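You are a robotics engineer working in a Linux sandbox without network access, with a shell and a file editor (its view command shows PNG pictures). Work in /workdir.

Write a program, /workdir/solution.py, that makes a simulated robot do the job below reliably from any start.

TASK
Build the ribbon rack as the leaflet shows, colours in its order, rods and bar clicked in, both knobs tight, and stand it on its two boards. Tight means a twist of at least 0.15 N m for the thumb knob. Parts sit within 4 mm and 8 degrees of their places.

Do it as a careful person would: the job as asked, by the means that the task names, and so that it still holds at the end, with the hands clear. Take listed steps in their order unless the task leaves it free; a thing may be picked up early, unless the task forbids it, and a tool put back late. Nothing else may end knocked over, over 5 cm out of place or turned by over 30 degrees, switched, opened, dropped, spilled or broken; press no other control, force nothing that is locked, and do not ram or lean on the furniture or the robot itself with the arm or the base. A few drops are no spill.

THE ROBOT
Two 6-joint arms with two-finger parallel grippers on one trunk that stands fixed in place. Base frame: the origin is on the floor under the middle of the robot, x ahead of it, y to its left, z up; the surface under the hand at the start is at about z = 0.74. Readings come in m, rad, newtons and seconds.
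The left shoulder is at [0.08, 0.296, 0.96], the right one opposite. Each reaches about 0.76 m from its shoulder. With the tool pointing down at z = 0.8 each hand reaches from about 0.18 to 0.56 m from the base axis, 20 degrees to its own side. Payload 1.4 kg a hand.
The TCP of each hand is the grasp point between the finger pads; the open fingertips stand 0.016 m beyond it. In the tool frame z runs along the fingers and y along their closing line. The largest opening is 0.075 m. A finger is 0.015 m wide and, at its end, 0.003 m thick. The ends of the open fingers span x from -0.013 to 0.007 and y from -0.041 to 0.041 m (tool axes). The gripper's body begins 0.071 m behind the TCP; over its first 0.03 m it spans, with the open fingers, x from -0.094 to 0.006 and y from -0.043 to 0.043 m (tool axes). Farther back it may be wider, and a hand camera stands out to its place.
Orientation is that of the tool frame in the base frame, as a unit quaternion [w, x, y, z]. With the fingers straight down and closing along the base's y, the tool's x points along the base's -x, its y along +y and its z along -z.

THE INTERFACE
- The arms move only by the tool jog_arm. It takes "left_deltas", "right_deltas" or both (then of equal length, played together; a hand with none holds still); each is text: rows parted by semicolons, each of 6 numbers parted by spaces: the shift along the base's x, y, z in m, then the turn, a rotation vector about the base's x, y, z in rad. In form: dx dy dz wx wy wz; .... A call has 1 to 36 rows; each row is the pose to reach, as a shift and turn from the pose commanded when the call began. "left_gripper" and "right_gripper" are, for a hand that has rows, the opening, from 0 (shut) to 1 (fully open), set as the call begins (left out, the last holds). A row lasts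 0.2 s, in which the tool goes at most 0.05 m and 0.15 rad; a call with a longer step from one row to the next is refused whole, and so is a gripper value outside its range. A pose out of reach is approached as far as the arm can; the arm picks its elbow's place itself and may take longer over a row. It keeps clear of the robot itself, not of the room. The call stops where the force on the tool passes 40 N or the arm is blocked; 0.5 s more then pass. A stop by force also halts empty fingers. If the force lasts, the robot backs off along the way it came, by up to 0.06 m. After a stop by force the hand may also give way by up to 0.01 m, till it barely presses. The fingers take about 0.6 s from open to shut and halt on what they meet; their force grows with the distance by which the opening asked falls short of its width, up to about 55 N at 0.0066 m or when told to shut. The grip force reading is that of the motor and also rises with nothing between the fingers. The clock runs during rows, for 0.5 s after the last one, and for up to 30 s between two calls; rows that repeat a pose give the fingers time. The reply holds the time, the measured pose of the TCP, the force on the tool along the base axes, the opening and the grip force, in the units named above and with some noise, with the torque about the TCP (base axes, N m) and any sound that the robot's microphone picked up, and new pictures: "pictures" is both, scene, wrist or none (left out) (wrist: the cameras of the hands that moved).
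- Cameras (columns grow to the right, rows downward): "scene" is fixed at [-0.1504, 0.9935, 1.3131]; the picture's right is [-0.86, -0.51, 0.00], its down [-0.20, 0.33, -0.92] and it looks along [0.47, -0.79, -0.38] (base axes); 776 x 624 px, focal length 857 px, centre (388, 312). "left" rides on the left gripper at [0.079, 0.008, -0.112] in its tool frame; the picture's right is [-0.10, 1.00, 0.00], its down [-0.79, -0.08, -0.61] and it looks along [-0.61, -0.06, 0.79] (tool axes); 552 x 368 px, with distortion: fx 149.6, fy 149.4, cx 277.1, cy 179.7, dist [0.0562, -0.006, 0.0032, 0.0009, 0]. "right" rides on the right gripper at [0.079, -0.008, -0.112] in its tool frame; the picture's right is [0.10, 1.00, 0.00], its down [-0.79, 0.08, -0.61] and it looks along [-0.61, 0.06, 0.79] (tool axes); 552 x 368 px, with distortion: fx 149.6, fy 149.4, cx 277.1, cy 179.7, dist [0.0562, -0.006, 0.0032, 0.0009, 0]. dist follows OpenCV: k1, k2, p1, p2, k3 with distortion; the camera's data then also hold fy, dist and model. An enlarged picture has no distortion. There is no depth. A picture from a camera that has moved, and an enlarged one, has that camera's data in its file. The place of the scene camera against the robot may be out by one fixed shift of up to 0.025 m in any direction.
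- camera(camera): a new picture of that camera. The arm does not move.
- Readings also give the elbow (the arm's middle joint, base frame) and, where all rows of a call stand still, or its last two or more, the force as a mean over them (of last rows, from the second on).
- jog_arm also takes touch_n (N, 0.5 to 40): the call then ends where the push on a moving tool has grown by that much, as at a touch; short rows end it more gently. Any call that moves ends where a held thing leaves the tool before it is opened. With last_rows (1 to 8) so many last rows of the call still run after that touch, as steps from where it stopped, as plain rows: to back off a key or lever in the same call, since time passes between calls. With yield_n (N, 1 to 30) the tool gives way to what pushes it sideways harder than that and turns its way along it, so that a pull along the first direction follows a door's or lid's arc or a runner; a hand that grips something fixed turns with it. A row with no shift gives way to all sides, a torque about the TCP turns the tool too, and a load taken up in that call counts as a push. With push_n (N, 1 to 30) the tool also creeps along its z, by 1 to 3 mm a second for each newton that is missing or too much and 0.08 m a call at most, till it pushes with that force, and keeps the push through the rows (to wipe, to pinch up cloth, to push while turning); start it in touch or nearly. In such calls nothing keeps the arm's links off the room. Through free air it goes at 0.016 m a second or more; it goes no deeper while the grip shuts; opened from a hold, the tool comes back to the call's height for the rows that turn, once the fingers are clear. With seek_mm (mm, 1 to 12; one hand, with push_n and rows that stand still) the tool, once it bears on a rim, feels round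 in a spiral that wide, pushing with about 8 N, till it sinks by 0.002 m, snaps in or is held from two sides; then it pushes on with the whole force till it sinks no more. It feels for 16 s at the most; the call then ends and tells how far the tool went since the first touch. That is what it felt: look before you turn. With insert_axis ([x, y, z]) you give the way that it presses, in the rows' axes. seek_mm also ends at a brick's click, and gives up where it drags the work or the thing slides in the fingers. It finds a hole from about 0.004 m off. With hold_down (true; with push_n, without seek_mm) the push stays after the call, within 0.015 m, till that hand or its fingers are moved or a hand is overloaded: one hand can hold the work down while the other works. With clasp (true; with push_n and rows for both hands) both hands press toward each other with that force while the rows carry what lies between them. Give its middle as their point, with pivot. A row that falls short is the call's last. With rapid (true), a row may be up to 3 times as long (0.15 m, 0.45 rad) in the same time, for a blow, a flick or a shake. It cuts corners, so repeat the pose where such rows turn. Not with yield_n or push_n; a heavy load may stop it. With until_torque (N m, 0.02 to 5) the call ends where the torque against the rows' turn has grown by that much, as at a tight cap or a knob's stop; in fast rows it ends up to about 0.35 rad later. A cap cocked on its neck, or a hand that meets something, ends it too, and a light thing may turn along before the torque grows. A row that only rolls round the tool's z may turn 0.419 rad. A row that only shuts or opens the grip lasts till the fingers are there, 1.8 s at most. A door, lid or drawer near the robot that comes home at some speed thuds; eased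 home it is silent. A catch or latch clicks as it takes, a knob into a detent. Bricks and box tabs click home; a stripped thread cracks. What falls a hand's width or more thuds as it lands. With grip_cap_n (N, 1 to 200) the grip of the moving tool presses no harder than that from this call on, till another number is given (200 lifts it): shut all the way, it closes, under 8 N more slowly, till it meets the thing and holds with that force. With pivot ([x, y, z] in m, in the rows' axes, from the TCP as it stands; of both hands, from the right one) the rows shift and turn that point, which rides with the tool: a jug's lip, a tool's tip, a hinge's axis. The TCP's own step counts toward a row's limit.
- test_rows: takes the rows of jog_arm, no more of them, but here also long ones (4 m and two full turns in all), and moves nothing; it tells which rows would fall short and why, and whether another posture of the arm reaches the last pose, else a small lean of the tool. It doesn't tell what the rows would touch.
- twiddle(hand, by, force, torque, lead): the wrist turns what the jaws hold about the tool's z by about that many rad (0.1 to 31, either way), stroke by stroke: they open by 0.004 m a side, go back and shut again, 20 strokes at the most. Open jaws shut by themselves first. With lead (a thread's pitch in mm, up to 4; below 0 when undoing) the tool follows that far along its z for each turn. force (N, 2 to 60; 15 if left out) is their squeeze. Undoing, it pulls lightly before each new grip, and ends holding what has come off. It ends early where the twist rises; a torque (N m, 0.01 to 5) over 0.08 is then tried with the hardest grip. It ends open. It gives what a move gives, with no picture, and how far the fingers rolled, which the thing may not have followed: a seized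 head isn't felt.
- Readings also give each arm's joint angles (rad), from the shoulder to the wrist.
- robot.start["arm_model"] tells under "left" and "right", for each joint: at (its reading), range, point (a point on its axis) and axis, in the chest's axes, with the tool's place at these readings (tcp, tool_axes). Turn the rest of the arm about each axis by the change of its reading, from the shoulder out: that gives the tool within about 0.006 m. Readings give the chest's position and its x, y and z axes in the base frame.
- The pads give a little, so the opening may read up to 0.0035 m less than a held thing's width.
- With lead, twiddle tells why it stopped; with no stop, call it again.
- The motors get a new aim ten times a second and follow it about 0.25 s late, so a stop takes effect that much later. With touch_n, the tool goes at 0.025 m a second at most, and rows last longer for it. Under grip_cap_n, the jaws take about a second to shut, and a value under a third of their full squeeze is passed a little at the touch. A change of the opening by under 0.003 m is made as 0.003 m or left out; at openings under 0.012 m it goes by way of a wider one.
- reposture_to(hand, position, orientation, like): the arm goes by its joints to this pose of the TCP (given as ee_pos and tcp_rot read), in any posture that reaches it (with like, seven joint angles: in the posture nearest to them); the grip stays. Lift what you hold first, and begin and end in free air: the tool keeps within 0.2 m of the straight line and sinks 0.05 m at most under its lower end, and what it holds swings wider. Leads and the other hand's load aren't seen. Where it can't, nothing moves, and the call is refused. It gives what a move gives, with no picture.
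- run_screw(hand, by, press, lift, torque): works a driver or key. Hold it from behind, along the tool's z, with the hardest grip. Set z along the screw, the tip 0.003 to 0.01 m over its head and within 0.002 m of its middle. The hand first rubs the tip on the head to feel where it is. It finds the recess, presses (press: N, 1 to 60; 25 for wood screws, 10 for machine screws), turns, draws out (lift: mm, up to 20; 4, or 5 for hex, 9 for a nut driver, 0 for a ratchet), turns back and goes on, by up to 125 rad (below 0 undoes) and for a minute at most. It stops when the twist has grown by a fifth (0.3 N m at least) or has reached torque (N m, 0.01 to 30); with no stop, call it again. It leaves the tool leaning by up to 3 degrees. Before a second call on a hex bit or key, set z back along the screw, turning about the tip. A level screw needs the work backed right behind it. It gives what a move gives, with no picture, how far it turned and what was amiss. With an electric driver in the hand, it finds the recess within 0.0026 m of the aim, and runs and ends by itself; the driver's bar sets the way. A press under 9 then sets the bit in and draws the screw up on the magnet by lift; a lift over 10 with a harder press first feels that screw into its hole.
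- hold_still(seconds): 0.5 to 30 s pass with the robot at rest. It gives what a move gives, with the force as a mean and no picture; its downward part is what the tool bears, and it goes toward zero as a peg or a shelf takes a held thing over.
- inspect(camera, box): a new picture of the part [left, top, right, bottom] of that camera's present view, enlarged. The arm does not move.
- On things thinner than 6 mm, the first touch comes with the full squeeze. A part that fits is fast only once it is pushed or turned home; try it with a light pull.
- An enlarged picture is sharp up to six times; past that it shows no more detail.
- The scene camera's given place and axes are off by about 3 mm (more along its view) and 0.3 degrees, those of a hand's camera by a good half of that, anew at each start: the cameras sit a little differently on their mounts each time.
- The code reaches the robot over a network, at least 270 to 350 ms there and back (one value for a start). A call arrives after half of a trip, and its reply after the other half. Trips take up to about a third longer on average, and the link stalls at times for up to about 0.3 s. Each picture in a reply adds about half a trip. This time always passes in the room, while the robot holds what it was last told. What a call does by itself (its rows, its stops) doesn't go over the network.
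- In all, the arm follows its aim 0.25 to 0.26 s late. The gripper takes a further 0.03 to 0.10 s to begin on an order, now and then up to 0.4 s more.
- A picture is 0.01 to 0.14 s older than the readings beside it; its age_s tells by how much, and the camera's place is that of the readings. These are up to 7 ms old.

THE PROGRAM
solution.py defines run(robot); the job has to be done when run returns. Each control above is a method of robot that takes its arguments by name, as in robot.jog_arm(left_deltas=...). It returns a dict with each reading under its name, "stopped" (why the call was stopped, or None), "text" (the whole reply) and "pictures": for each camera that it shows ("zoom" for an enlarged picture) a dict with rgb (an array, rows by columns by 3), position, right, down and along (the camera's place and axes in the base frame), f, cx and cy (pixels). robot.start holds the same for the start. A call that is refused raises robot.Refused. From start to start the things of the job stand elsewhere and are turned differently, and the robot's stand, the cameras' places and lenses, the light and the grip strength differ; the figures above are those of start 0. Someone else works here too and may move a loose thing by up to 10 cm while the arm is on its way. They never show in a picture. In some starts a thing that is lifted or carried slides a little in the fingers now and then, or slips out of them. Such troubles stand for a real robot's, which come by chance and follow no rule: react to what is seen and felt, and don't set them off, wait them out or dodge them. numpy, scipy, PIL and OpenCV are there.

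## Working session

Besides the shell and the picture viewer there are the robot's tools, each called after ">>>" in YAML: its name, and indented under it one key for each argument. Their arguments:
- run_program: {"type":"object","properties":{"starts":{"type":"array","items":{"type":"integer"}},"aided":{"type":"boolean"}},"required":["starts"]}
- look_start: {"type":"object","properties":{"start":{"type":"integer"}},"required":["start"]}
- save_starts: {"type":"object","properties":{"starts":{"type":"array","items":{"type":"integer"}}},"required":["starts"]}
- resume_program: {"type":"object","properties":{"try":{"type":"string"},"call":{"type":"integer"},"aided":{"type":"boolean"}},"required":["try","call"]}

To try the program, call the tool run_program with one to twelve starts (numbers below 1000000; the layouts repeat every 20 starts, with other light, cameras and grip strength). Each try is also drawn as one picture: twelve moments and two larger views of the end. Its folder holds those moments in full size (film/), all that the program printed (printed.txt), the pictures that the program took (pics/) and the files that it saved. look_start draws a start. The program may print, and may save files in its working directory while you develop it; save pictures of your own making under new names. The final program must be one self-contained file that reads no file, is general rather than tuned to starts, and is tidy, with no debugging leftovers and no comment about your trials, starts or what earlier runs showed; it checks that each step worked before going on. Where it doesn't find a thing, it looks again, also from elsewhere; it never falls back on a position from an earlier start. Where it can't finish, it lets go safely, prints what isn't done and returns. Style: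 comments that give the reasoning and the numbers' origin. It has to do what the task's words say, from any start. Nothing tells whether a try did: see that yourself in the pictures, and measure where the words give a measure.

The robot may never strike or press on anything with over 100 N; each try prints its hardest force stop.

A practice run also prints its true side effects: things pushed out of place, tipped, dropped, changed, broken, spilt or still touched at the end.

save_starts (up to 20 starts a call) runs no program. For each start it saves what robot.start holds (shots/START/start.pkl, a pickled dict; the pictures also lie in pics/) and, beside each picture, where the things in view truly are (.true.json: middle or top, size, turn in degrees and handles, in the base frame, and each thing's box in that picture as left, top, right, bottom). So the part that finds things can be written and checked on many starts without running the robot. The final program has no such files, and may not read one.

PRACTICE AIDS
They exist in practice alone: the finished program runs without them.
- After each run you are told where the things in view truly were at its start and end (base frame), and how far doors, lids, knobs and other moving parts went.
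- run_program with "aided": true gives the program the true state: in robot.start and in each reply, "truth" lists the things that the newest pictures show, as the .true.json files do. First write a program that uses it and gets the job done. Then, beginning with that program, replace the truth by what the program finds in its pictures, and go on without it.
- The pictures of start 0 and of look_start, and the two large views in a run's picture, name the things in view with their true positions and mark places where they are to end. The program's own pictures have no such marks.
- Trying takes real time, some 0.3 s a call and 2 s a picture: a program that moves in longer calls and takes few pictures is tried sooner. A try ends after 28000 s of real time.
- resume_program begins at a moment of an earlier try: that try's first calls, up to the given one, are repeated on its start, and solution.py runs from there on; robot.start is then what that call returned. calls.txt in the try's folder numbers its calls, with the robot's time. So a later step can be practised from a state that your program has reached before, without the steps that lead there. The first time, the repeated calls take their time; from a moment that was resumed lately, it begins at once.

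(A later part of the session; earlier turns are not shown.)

```bash
cd /workdir && sed -n 286,340p src/h_job.py; cat src/e_arm.py
```

```text
    def bring(self, part, goal):
        """Fetches a part and holds it over its seat. Gives the arm, and the hand's pose for any height over it."""
        arm, seat = self.fetch(part, goal)

        def aim(height):
            return shifted(goal.world(seat), height * UP) @ inverse(part.local)

        self.make_room(arm, goal.world(seat)[:3, 3])
        self.travel(arm, aim(goal.rise), exact=True)
        return arm, aim

    def let_go(self, arm, part, onto, local, sigma, rise):
        arm.press(0)
        arm.grip(girth(part)[1] - 4 * MM)
        part.assume(onto, local, sigma)
        arm.move(shifted(arm.pose, rise * UP), stride=15 * MM)

    def lay(self, part, goal):
        """Puts a part down on the table or a tray."""
        arm, aim = self.bring(part, goal)
        self.check_hold(arm, part)
        self.set_down(arm, part, aim(0) @ part.local)

    def set_down(self, arm, part, seat):
        arm.creep(shifted(seat, -1.5 * MM * UP) @ inverse(part.local), touch_n=4)
        self.guard(arm, arm.press(1))
        seat = pose([*part.position[:2], seat[2, 3]], seat[:3, :3])
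        self.let_go(arm, part, None, seat, doubt(3, 0.3, 0.1, 2), self.headroom(part, arm.pose))
        self.keep_track(part, arm)

    def line_up(self, arm, part, aim, height, landmarks):
        """Holds a part just over where it goes in, by what both cameras see of it and of the rack. One camera alone
        cannot tell well how far away a thing is."""
        self.check_hold(arm, part)
        self.watch(self.other(arm))
        self.keep_track(self.base, *self.arms)
        for _ in range(2):
            self.look(self.other(arm), part, also=landmarks, margin=30)
            arm.settle(aim(height), 0.8 * MM, touch_n=4)
            self.look(arm, part, *landmarks)
        arm.settle(aim(height), 0.6 * MM, touch_n=4)

    def feel_in(self, arm, part, aim, mouth):
        """Lowers a part 5 mm into a fit whose rim it meets at the height `mouth`. If it stops on the rim, the soft arm
        presses with only 3 N, but may drag the rack a little. So the rack is looked at anew, and after three misses
        spots round about are tried."""
        # Going down, the joints' friction takes the hand off its line, mostly outward.
        stray = 0.9 * MM * unit((arm.pose[:3, 3] - arm.points[0])[:2])
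        for shift in [np.zeros(2)] * 3 + [radius * np.array([np.cos(angle), np.sin(angle)])
                                          for radius in (1.2 * MM, 2.4 * MM) for angle in np.arange(5) * 144 * DEG]:
            self.guard(arm, arm.creep(shifted(aim(mouth - 5 * MM), [*shift - stray, 0])))
            miss = twist_between(aim(mouth - 5 * MM), arm.pose)
            dbg("feel", part.name, shift * 1e3, stray * 1e3, miss[:3] * 1e3)
            if miss[2] < 2.3 * MM:
# ---------------------------------------------------------------------------------------------------------------------
# The arms.

OPENING = 75 * MM
PAD_GIVE = 1.2 * MM     # the opening reads this much less than a held part's width


class Block:
    """A convex piece of a hand. It hides things and can bump into them."""

    def __init__(self, corners):
        self.corners = np.asarray(corners, float)
        hull = ConvexHull(self.corners)
        self.planes = np.unique(hull.equations.round(9), axis=0)
        self.skin = (np.random.default_rng(0).dirichlet([0.4] * 3, 24) @ self.corners[hull.simplices]).reshape(-1, 3)

    def edges(self, eye):
        return np.zeros(0, EDGE)

    def distance(self, points):
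        """From the nearest of these points; below zero if one is inside. Round corners it comes out a little short."""
        return (points @ self.planes[:, :3].T + self.planes[:, 3]).max(axis=1).min(initial=1.0)


def taper(*sections):
    """A block through rectangles (z, x from, x to, y from, y to) in mm, in tool axes."""
    return Block([np.array([x, y, z]) * MM for z, x0, x1, y0, y1 in sections for x in (x0, x1) for y in (y0, y1)])


# A finger on the +y or -y side, from its pad outward. Its shape is traced from the hand's own pictures.
FINGERS = {side: [taper((16, -6, 7, 0, 3 * side), (-14, -28, 7, 0, 8.5 * side)),
                  taper((-14, -28, 7, 0, 8.5 * side), (-62, -75, 7, 0, 33 * side))] for side in (1, -1)}


def finger_trace(side):
    """The edges of an open fingertip that its camera sees against the table."""
    lines = []
    for start, end, out in (((6.6, 3.35, 9.8), (6.6, 7.45, -13), (0, 1, 0)),
                            ((4.4, 0, 15.2), (-3, 0, 15.2), (0, 0, 1))):
        start, end = np.array([start, end]) * [1, side, 1] * MM
        points = np.linspace(start, end, 24)
        lines.append(edges(points + [0, side * OPENING / 2, 0], unit(end - start), np.multiply(out, [1, side, 1]),
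                           "finger"))
    return Marking(np.concatenate(lines))


def camera_pose(data):
    return pose(data["position"], squared_up(np.c_[data["right"], data["down"], data["along"]]))


# The rest of a hand: the palm with the fingers' rails, the wrist with its motor, and the camera.
BODY = [taper((-62, -94, 6, -75, 75), (-101, -94, 6, -75, 75)),
        taper((-101, -80, -6, -37, 37), (-190, -125, -6, -37, 37), (-270, -85, -6, -37, 37)),
        taper((-97, 64, 96, -22, 22), (-132, 64, 100, -22, 22))]
# The plate that the arms stand on overhangs the table's edge.
PLATE = Block([[x, y, z] for x in (-0.3, 0.16) for y in (-0.5, 0.5) for z in (0.80, 0.857)])


class Arm:
    """One arm: what it reads, how those readings err, and its moves. All poses given to it are true poses."""

    JOINTS = [0, 1, 3, 4, 5, 6]         # the third of the seven readings is no real joint
    # The errors: each joint's zero, the shoulder's place, the sag of the four loaded joints, and a rest that changes
    # from move to move.
    ZEROS, SHOULDER, SAG, REST = slice(0, 6), slice(6, 12), slice(12, 16), slice(16, 22)
    DRIFT = doubt(0.8, 0.8, 0.2, 0.2)
    STIFFNESS = np.array([80, 80, 80, 10, 10, 10])      # N m per rad, from the force read against the lag
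    PLAY = doubt(0.4, 0.2, 0.06, 0.08)      # the gears' play, at each move

    def __init__(self, robot, belief, side):
        self.robot, self.belief, self.side = robot, belief, side
        self.sign = 1 if side == "left" else -1     # the right arm is the left one's mirror image
        model, chest = robot.start["arm_model"][side], np.array(robot.start["chest position"])
        self.zero, self.limits, self.points, axes = (np.array(model[key], float)[self.JOINTS]
                                                     for key in ("at", "range", "point", "axis"))
        self.points, self.axes = self.points + chest, unit(axes)
        self.tool = pose(model["tcp"] + chest, squared_up(np.array(model["tool_axes"]).T))
        self.errors = np.zeros(22)
        self.slot = belief.enrol(self, np.r_[[2.2 * DEG] * 6, doubt(5, 5, 0.6, 0.6), [0.6 * DEG] * 4, self.DRIFT])
        self.fingers = [Part(belief, "hand", "finger", FINGERS[sign], "black") for sign in (1, -1)]
        self.body = Part(belief, "hand", "palm", BODY[:2], "black")
        self.tips = Part(belief, "hand", "fingertips", [finger_trace(1), finger_trace(-1)], "black")
        for part in self.fingers + [self.body, self.tips]:
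            part.parent = self
        self.angles, self.shots = self.zero, 1
        self.read(robot.start)
        self.command, self.droop = self.reading, np.zeros(6)
        data = robot.start["pictures"][side]
        self.mount = inverse(self.reading) @ camera_pose(data)
        self.camera = Frame(belief, self, self.mount, doubt(1.5, 3, 0.2, 0.2))
        self.lens, self.gains = Lens(data), white_balance(data["rgb"])

    def read(self, reply):
        w, x, y, z = reply[self.side + "_tcp_rot"]
        self.reading = pose(reply[self.side + "_ee_pos"], Rotation.from_quat([x, y, z, w]).as_matrix())
        self.width = reply[self.side + "_gripper_width"]
        self.force = np.array(reply[self.side + "_wrist_force"])
        self.torque = np.array(reply[self.side + "_torque"])
        angles = np.array(reply[self.side + "_joint angles"])[self.JOINTS]
        # The changing rest is forgotten as the joints move on, over about a quarter of a radian.
        moved = np.linalg.norm(angles - self.angles)
        kept = np.exp(-moved / 0.25)
        rest = slice(self.slot.start + self.REST.start, self.slot.stop)
        self.errors[self.REST] *= kept
        self.belief.cov[rest, :] *= kept
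        self.belief.cov[:, rest] *= kept
        fresh = self.DRIFT ** 2 * (1 - kept ** 2) + self.PLAY ** 2 * min(1, moved / 0.005)
        self.belief.cov[rest, rest] += np.diag(fresh)
        self.angles = angles
        for finger, sign in zip(self.fingers, (1, -1)):
            finger.local = pose([0, sign * self.width / 2, 0])
        self.correct(0)

    def correct(self, step):
        self.errors += step
        self.pose, self.by_error = self.truly(self.reading, self.angles)

    def sway(self, point):
        result = np.zeros((6, len(self.belief.cov)))
        result[:, self.slot] = lever(point - self.pose[:3, 3]) @ self.by_error
        return result

    def kinematics(self, angles):
        """The tool's pose at these joint angles, and its twist for each joint."""
        chain, axes, points = pose(), [], []
        for axis, point, spin in zip(self.axes, self.points, turn(self.axes * (angles - self.zero)[:, None])):
            axes.append(chain[:3, :3] @ axis)
            points.append(put(chain, point))
            chain = chain @ pose(point - spin @ point, spin)
        tool = chain @ self.tool
        return tool, np.c_[np.cross(axes, tool[:3, 3] - points), axes].T

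    def solve(self, reading):
        """Joint angles for a reading, and by how much the arm is too short for it. The first joint turns the plane in
        which the next three work; the axes of the last two meet in that plane, at the hub."""
        foot, shoulder, elbow, wrist = self.points[:4]
        hub = self.points[5] + self.axes[5] * np.dot(self.points[4] - self.points[5], self.axes[5])
        upper, fore, last = np.linalg.norm([elbow - shoulder, wrist - elbow, hub - wrist], axis=1)
        kink = self.zero[2] - angle_between(elbow - shoulder, wrist - elbow)
        hub = put(reading @ inverse(self.tool), hub)
        bearing = yaw_of(hub - foot)
        axes = turn(-bearing * UP) @ reading[:3, :3]
        dip = np.pi / 2 + wrapped(np.arctan2(axes[0, 2], axes[2, 2]) - np.pi / 2)
        out = np.linalg.norm((hub - foot)[:2]) - np.linalg.norm((shoulder - foot)[:2]) - last * np.sin(dip)
        rise = hub[2] - shoulder[2] - last * np.cos(dip)
        bend = np.arccos(np.clip((out ** 2 + rise ** 2 - upper ** 2 - fore ** 2) / (2 * upper * fore), -1, 1))
        lean = np.arctan2(out, rise) - np.arctan2(fore * np.sin(bend), upper + fore * np.cos(bend))
        angles = [-self.sign * bearing, lean, bend + kink, dip - lean - bend - kink, np.arccos(-self.sign * axes[1, 2]),
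                  self.sign * np.arctan2(-axes[1, 0], axes[1, 1])]
        return np.array(angles), max(0, np.hypot(out, rise) - upper - fore)

    def truly(self, reading, angles):
        """The true pose behind a reading, and its twist for each of the errors."""
        nominal, jacobian = self.kinematics(angles)
        load = jacobian[2, 1:5] / 0.3       # the lever of the hand's weight on each joint, in units of 0.3 m
        bent, jacobian = self.kinematics(angles + self.errors[self.ZEROS] + np.r_[0, self.errors[self.SAG] * load, 0])
        tool = bent @ inverse(nominal) @ reading
        from_shoulder = lever(tool[:3, 3] - self.points[0])
        tool = nudged(tool, from_shoulder @ self.errors[self.SHOULDER] + self.errors[self.REST])
        return tool, np.c_[jacobian, from_shoulder, jacobian[:, 1:5] * load, np.eye(6)]

    def reading_for(self, target, rounds=3):
        reading = target
        for _ in range(rounds):
            reading = nudged(reading, twist_between(self.truly(reading, self.solve(reading)[0])[0], target))
        return reading

    def leeway(self, target):
        """How far (rad) the joints stay from their limits at this pose; below zero if it is out of reach. A nearly
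        straight elbow counts as a limit, as small corrections would need large swings of it."""
        angles, short = self.solve(self.reading_for(target, rounds=1))
        spare = min((angles - self.limits[:, 0]).min(), (self.limits[:, 1] - angles).min(), angles[2] - 0.5)
        return spare - short / (50 * MM)

    def lookout(self, ahead=0.30, out=0.22):
        """A pose from which the camera has a wide view of the table."""
        return pose([ahead, out * self.sign, 0.99], tool_axes(0, 12 * DEG))

    def order(self, control, **arguments):
        reply = getattr(self.robot, control)(**arguments)
        self.read(reply)
        if reply["stopped"]:
            self.command, self.droop = self.reading, np.zeros(6)
        return reply

    def jog(self, commands, opening=None, **options):
        """Plays commanded poses, one to a row. The reply's text is that of all the calls this takes."""
        if opening is not None:
            options[self.side + "_gripper"] = float(np.clip(opening / OPENING, 0, 1))
        text = ""
        for first in range(0, len(commands), 36):
            rows = commands[first:first + 36]
            options[self.side + "_deltas"] = ";".join(
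                " ".join(f"{value:.5f}" for value in twist_between(self.command, row)) for row in rows)
            self.command = rows[-1]
            reply = self.order("jog_arm", **options)
            text += reply["text"]
            if reply["stopped"]:
                break
        return {**reply, "text": text}

    def wobble(self, rows, sizes):
        """Rows with a to and fro of all joints (sizes in mrad) laid over them. Dry friction holds a joint up to
        7 mrad off its aim; a wobble that dies away leaves it within about one."""
        shake = self.kinematics(self.solve(rows[-1])[0])[1] @ np.array([0.6, 1, -1, 0.8, 0.8, 0.8]) / 1000
        return [nudged(row, shake * size * (-1) ** count) for count, (row, size) in enumerate(zip(rows, sizes))]

    def command_for(self, target):
        return nudged(self.reading_for(target), self.droop)

    def move(self, *targets, stride=30 * MM, exact=False, **options):
        """Goes through true poses. An exact move is for free air only."""
        rows = [self.command]
        for target in targets:
            # The arm trails its aim, so it would cut a corner where the aim did not wait.
            rows += rows[-1:] * (len(rows) > 1) + steps(rows[-1], self.command_for(target), stride)
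        end = rows[-1:]
        if exact:
            rows += end * 2 + self.wobble(end * 8, np.linspace(10, 3, 8))
        reply = self.jog(rows[1:] + end * 3, **options)
        if exact and not reply["stopped"]:
            # Part of what is missing is friction, which will be different next time.
            self.droop += 0.6 * (twist_between(self.reading, self.command) - self.droop)
        return reply

    def settle(self, target, within, **options):
        """Exact moves until the tool is near enough."""
        for _ in range(4):
            miss = twist_between(self.pose, target)
            if np.linalg.norm(miss[:2]) < within and abs(miss[2]) < 1.5 * MM:
                break
            if self.move(target, exact=True, **options)["stopped"]:
                break

    def creep(self, target, **options):
        """A slow move that wobbles all the way, so that it keeps to its line and finds a chamfer."""
        rows = steps(self.command, self.command_for(target), 2 * MM)
        rows = self.wobble(rows + rows[-1:] * 6, [8] * len(rows) + [8, 7, 6, 5, 4, 3]) + rows[-1:] * 2
        return self.jog(rows, **options)

    def pressing(self, newtons, reading):
        """The command that pushes straight down on what the tool touches at this reading. The joints are springs, so
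        each is aimed as far beyond its place as its share of the load needs. Aiming the tool straight into the work
        would also push sideways, by about a third."""
        angles = self.solve(reading)[0]
        torques = -newtons * self.truly(reading, angles)[1][2, self.ZEROS]
        beyond = self.kinematics(angles + torques / self.STIFFNESS)[0] @ inverse(self.kinematics(angles)[0])
        return nudged(beyond @ reading, self.droop)

    def press(self, newtons):
        """Pushes straight down; 0 lets off."""
        rows = steps(self.command, self.pressing(newtons, self.reading), 4 * MM)
        return self.jog(rows + rows[-1:] * 3)

    def grip(self, opening, **options):
        return self.jog([self.command], opening, **options)

    def picture(self, points=None, margin=10):
        """A picture enlarged on these points (sharp up to six times), or the whole view."""
        for _ in range(4):
            if points is None:
                data = self.robot.camera(camera=self.side)["pictures"][self.side]
            else:
                data = self.robot.inspect(camera=self.side, box=self.box(points, margin))["pictures"]["zoom"]
            # A picture is a little older than the camera's place that comes with it, so the arm has to be at rest.
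            mount = inverse(self.reading) @ camera_pose(data)
            if np.linalg.norm(mount[:3, 3] - self.mount[:3, 3]) < 1.5 * MM:
                break
            self.order("hold_still", seconds=0.7)
        self.shots += 1
        self.mount = nudged(self.mount, twist_between(self.mount, mount) / self.shots)
        self.reading = camera_pose(data) @ inverse(self.mount)
        self.correct(0)
        return Picture(data, self.camera, self.gains)

    def box(self, points, margin):
        size = self.lens.size
        pixels = np.clip(self.lens.project(put(inverse(self.camera.pose), points)), 0, size)
        low, high = pixels.min(axis=0) - margin, pixels.max(axis=0) + margin
        half = size / 2 * np.clip(((high - low) / size).max(), 1 / 6, 0.9)
        middle = np.clip((low + high) / 2, half, size - half)
        return [int(round(value)) for value in np.r_[middle - half, middle + half]]
```

```bash
cd /workdir && cat src/a_head.py src/b_belief.py src/z_dev.py; ls; ls runs 2>/dev/null | tail -30
```

```text
"""Builds the ribbon rack and stands it up.

The arms' readings are off by degrees and millimetres, while the fits allow about one millimetre. So every part is
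matched edge by edge in enlarged pictures of the hand cameras, and one Kalman filter learns from these matches where
the parts are, how they lie in the fingers and how each arm's readings err.
"""
from contextlib import contextmanager, suppress
from functools import partial
from itertools import groupby, islice

import cv2
import numpy as np
from scipy.linalg import block_diag
from scipy.ndimage import gaussian_filter1d, map_coordinates
from scipy.spatial import ConvexHull
from scipy.spatial.transform import Rotation

MM = 0.001
DEG = np.pi / 180
UP = np.array([0.0, 0.0, 1.0])
TABLE = 0.74            # given; an error in it is taken up by the arms' estimated offsets
TRAY = TABLE + 4 * MM   # floor of both trays


class Mishap(Exception):
    """Something is not as it should be, so the present step has to be begun again."""


class Trouble(Exception):
    """A step could not be done, even after trying again."""


# ---------------------------------------------------------------------------------------------------------------------
# Poses are 4 x 4 matrices. A twist is a small shift and turn (6 numbers) along the base axes.

def turn(vector):
    return Rotation.from_rotvec(vector).as_matrix()


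def turn_of(matrix):
    return Rotation.from_matrix(matrix).as_rotvec()


def pose(position=(0, 0, 0), axes=None):
    result = np.eye(4)
    result[:3, 3] = position
    if axes is not None:
        result[:3, :3] = axes
    return result


def inverse(frame):
    return pose(-frame[:3, :3].T @ frame[:3, 3], frame[:3, :3].T)


def put(frame, points):
    return np.asarray(points) @ frame[:3, :3].T + frame[:3, 3]


def nudged(frame, twist):
    return pose(frame[:3, 3] + twist[:3], turn(twist[3:]) @ frame[:3, :3])


def shifted(frame, shift):
    return pose(frame[:3, 3] + shift, frame[:3, :3])


def swivelled(frame, point, vector):
    """A frame turned about an axis through a point."""
    return pose(point, turn(vector)) @ pose(np.negative(point)) @ frame


def twist_between(start, end):
    return np.r_[end[:3, 3] - start[:3, 3], turn_of(end[:3, :3] @ start[:3, :3].T)]


def steps(start, end, stride):
    """Poses on the straight way from one to the other, at most `stride` and 0.12 rad apart."""
    leg = twist_between(start, end)
    count = int(np.ceil(max(np.linalg.norm(leg[:3]) / stride, np.linalg.norm(leg[3:]) / 0.12, 1)))
    return [nudged(start, leg * (step + 1) / count) for step in range(count)]


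def lever(offset):
    """Matrix that restates a twist for a point that lies `offset` away."""
    result = np.eye(6)
    result[:3, 3:] = np.cross(np.eye(3), offset).T
    return result


def squared_up(matrix):
    """Nearest true rotation to a matrix of rounded axes."""
    left, _, right = np.linalg.svd(matrix)
    return left @ right


def unit(vectors):
    return vectors / np.maximum(np.linalg.norm(vectors, axis=-1, keepdims=True), 1e-12)


def wrapped(angle):
    return (angle + np.pi) % (2 * np.pi) - np.pi


def yaw_of(direction):
    return np.arctan2(direction[1], direction[0])


def angle_between(a, b):
    return np.arctan2(np.linalg.norm(np.cross(a, b)), np.dot(a, b))


def swing(start, end):
    """Shortest rotation that takes one direction to another."""
    return turn(unit(np.cross(start, end)) * angle_between(start, end))


def tool_axes(yaw, pitch=0.0):
    """Fingers down, camera looking toward `yaw`; `pitch` leans the fingertips that way."""
    return turn(yaw * UP) @ turn([0, -pitch, 0]) @ np.diag([-1.0, 1.0, -1.0])


def doubt(across, along, tilt, spin):
    """Standard deviations of a pose in its own axes: mm across and along its z, degrees across and about its z."""
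    return np.array([across * MM, across * MM, along * MM, tilt * DEG, tilt * DEG, spin * DEG])


# ---------------------------------------------------------------------------------------------------------------------
# What is known, and how well.

class Belief:
    """Kalman filter over the errors of all its members, which keep their own best estimates."""

    def __init__(self):
        self.cov = np.zeros((0, 0))
        self.members = []

    def enrol(self, member, sigma):
        """Makes room for a member's errors, and tells where."""
        self.cov = block_diag(self.cov, np.diag(np.square(sigma)))
        self.members.append(member)
        return slice(len(self.cov) - len(sigma), len(self.cov))

    def learn(self, observe):
        """Takes in a measurement. `observe` gives, at the present estimates, how the errors move the measured
        quantity, the measurement's inverse covariance, and that times what the estimates miss. First corrections are
        too large for one straight step, so it is repeated."""
        total = np.zeros(len(self.cov))
        for _ in range(3):
            sway, weight, pull = observe()
            spread = self.cov @ sway.T
            gain = spread @ np.linalg.inv(np.eye(len(pull)) + weight @ sway @ spread)
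            step = gain @ (pull + weight @ sway @ total) - total
            total += step
            for member in self.members:
                member.correct(step[member.slot])
        self.cov -= gain @ weight @ spread.T
        self.cov = (self.cov + self.cov.T) / 2


class Frame:
    """An uncertain pose that rides on a parent: an arm, another frame, or the table (None)."""

    def __init__(self, belief, parent=None, local=None, sigma=np.zeros(6)):
        self.belief = belief
        self.parent = parent
        self.local = pose() if local is None else local
        self.slot = belief.enrol(self, sigma)

    @property
    def pose(self):
        return self.local if self.parent is None else self.parent.pose @ self.local

    @property
    def position(self):
        return self.pose[:3, 3]

    @property
    def axis(self):
        return self.pose[:3, 2]

    def sway(self, point):
        """How the filter's errors move this frame, as a twist at `point`."""
        result = np.zeros((6, len(self.belief.cov))) if self.parent is None else self.parent.sway(point)
        here = self.pose
        result[:, self.slot] += lever(point - here[:3, 3]) @ np.kron(np.eye(2), here[:3, :3])
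        return result

    def correct(self, step):
        self.local = self.local @ pose(step[:3], turn(step[3:]))

    def loosen(self, sigma):
        """It may have moved by about this much since it was last seen."""
        self.belief.cov[self.slot, self.slot] += np.diag(np.square(sigma))

    def assume(self, parent, local, sigma):
        """Forgets the estimate and starts from this one."""
        self.parent, self.local = parent, local
        self.belief.cov[self.slot, :] = 0
        self.belief.cov[:, self.slot] = 0
        self.loosen(sigma)

    @contextmanager
    def supposed(self, place):
        """For planning: as if it lay at this place on the table."""
        parent, local, self.parent, self.local = self.parent, self.local, None, place
        yield
        self.parent, self.local = parent, local

    def attach(self, parent):
        """Rides on another parent from now on; what is known of its pose carries over."""
        here = self.pose
        sway = self.sway(here[:3, 3])
        if parent is not None:
            sway -= parent.sway(here[:3, 3])
        change = np.eye(len(self.belief.cov))
        change[self.slot] = np.kron(np.eye(2), here[:3, :3].T) @ sway
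        self.belief.cov = change @ self.belief.cov @ change.T
        self.parent, self.local = parent, here if parent is None else inverse(parent.pose) @ here


# ===================== development harness (not part of the final program) =====================
import sys as _sys, types as _types, pickle as _pickle, time as _time, os as _os, traceback as _tb
np.set_printoptions(precision=2, suppress=True, linewidth=220)
_mod = _types.ModuleType('sol'); _sys.modules['sol'] = _mod
for _k, _v in list(globals().items()):
    if isinstance(_v, type) and _v.__module__ == Belief.__module__ and _k != 'Belief':
        _v.__module__ = 'sol'; setattr(_mod, _k, _v)
Belief.__module__ = 'sol'; _mod.Belief = Belief
DEV = _types.SimpleNamespace(n=0, log=[], truth=None, pic=None, out='.', trace=[], job=None, overlay=None, time=0, save=True)

def dbg(*a):
    DEV.trace.append('[%d] ' % DEV.n + ' '.join(str(x) for x in a))

def _pack(reply):
    r = dict(reply); r['pictures'] = {}
    for k, p in (reply.get('pictures') or {}).items():
        p = dict(p); p['rgb'] = cv2.imencode('.png', np.ascontiguousarray(p['rgb']))[1].tobytes(); r['pictures'][k] = p
    return r

def _unpack(reply):
    r = dict(reply); r['pictures'] = {}
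    for k, p in reply['pictures'].items():
        p = dict(p); p['rgb'] = cv2.imdecode(np.frombuffer(p['rgb'], np.uint8), 1); r['pictures'][k] = p
    return r

_KNOWN = ('time', 'left_', 'right_', 'chest', 'left joints', 'right joints', 'truth')
def _extra(text):
    return ' | '.join(l for l in text.split('\n') if l.strip() and not l.startswith(_KNOWN))[:420]

class _Robot:
    def __init__(s, robot):
        s._r = robot; s.start = robot.start; s.Refused = robot.Refused
        DEV.log.append(('start', None, _pack(robot.start))); DEV.truth = robot.start.get('truth')
    def __reduce__(s): return (str, ('robot',))
    def __getattr__(s, name):
        def call(**kw):
            try:
                reply = getattr(s._r, name)(**kw)
            except s.Refused as e:
                DEV.n += 1; DEV.log.append((name, kw, str(e))); dbg(name, 'REFUSED', e); raise
            DEV.n += 1; DEV.log.append((name, kw, _pack(reply)))
            if reply.get('truth'): DEV.truth = reply['truth']
            if reply.get('pictures'): _flush(); DEV.pic = DEV.n
            if 'left_ee_pos' in reply:
                DEV.time = reply['time']
                h = kw.get('hand') or ('left' if 'left_deltas' in kw else 'right')
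                o = {k: (round(v, 3) if isinstance(v, float) else np.round(v, 2).tolist() if isinstance(v, list) else v) for k, v in kw.items() if not k.endswith('deltas') and k != 'hand'}
                d = kw.get(h + '_deltas', '0 0 0 0 0 0').split(';'); last = np.array(d[-1].split(), float)
                dbg('  ~', name[:4], h[0], '%dr' % len(d), (last[:3] * 1e3).round(1), '%.1f°' % np.degrees(np.linalg.norm(last[3:])), o or '', '->', (np.array(reply[h + '_ee_pos']) * 1e3).round(1),
                    'F', np.array(reply[h + '_wrist_force']).round(0), *(('T', np.array(reply[h + '_torque'])) if name == 'twiddle' or abs(np.array(reply[h + '_torque'])).max() > .12 else ()), 'w %.1f' % (reply[h + '_gripper_width'] * 1e3), 't%.0f' % reply['time'], reply['stopped'] or '', _extra(reply['text']))
            return reply
        return call

def _flush():
    if DEV.overlay is not None and DEV.save:
        cv2.imwrite('%s/v%03d.jpg' % (DEV.out, DEV.pic or 0), DEV.overlay[..., ::-1], [cv2.IMWRITE_JPEG_QUALITY, 88])
    DEV.overlay = None

_match_init, _match_accept = Match.__init__, Match.accept
def _init(s, picture, part, others, *a, **k):
    _match_init(s, picture, part, others, *a, **k); s._pic = picture
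    if DEV.overlay is None: DEV.overlay = np.clip(picture.rgb, 0, 255).astype(np.uint8).copy()
    if s.count >= 10:
        for p, h in zip(s.outline.pixels, s.hits):
            cv2.circle(DEV.overlay, tuple(((p - .5) * 16).astype(int).tolist()), 10, (0, 255, 0) if h else (255, 0, 255), -1, cv2.LINE_AA, 4)
        dbg('    match', part.name, 'q %.2f n %d s %.1f' % (s.quality, s.count, s.surprise), 'mm', (s.twist[:3] * 1e3).round(1), 'deg', np.degrees(s.twist[3:]).round(1), 'f %.0f' % picture.lens.focal[0])
    else: dbg('    match', part.name, 'unseen', s.count)
def _accept(s):
    _match_accept(s); dbg('      took', s.part.name, _where(s.part))
    for hook in getattr(DEV, 'hooks', []): hook(s)
Match.__init__, Match.accept = _init, _accept

def _where(f):
    p = f.pose
    return '%s yaw %.1f tilt %.1f' % ((p[:3, 3] * 1e3).round(1), np.degrees(yaw_of(p[:3, 0])), np.degrees(angle_between(p[:3, 2], UP)))

def _where_hand(p):
    return '%s yaw %.0f pitch %.0f' % ((p[:3, 3] * 1e3).round(0), np.degrees(yaw_of(np.cross(p[:3, 1], UP))), np.degrees(np.arctan2(p[:3, 2] @ unit(np.cross(p[:3, 1], UP)), -p[2, 2])))

def checkpoint(job, label):
    dbg('=====', label, 't %.0f cpu %.0f' % (DEV.time, _time.process_time()))
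    if DEV.save: _pickle.dump((job, label, DEV.n), open('%s/ck%03d_%s.pkl' % (DEV.out, DEV.n, label), 'wb'))

def restore(path, robot):
    job, label, DEV.n = _pickle.load(open(path, 'rb'))
    job.robot = robot
    for arm in (job.left, job.right): arm.robot = robot
    return job, label

_run = run
def run(robot):
    try:
        _run(_Robot(robot))
    except Exception:
        print(_tb.format_exc()[-1500:]); dbg(_tb.format_exc())
    finally:
        _flush()
        open(DEV.out + '/trace.txt', 'w').write('\n'.join(DEV.trace) + '\n')
        if DEV.save and not getattr(DEV, 'offline', False): _pickle.dump(DEV.log, open('log.pkl', 'wb'))
        print('calls', DEV.n, 'pics', sum(1 for l in DEV.log if isinstance(l[2], dict) and l[2]['pictures']), 'cpu %.0f' % _time.process_time())
build.py
dv.py
ed.py
ev.sh
mont.py
old
pics
replay.py
runs
shots
solution.py
src
src_024
src_028
src_033
src_034
start0
tr.sh
w
027_start35
027_start37
028_start30
028_start32
028_start36
029_start3
030_start30
031_start30
032_start30
033_start41
033_start46
033_start48
033_start50
033_start51
033_start52
033_start53
033_start54
033_start56
033_start59
034_start60
034_start62
034_start63
034_start64
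034_start65
034_start67
034_start69
034_start75
034_start77
034_start78
035_start75
```

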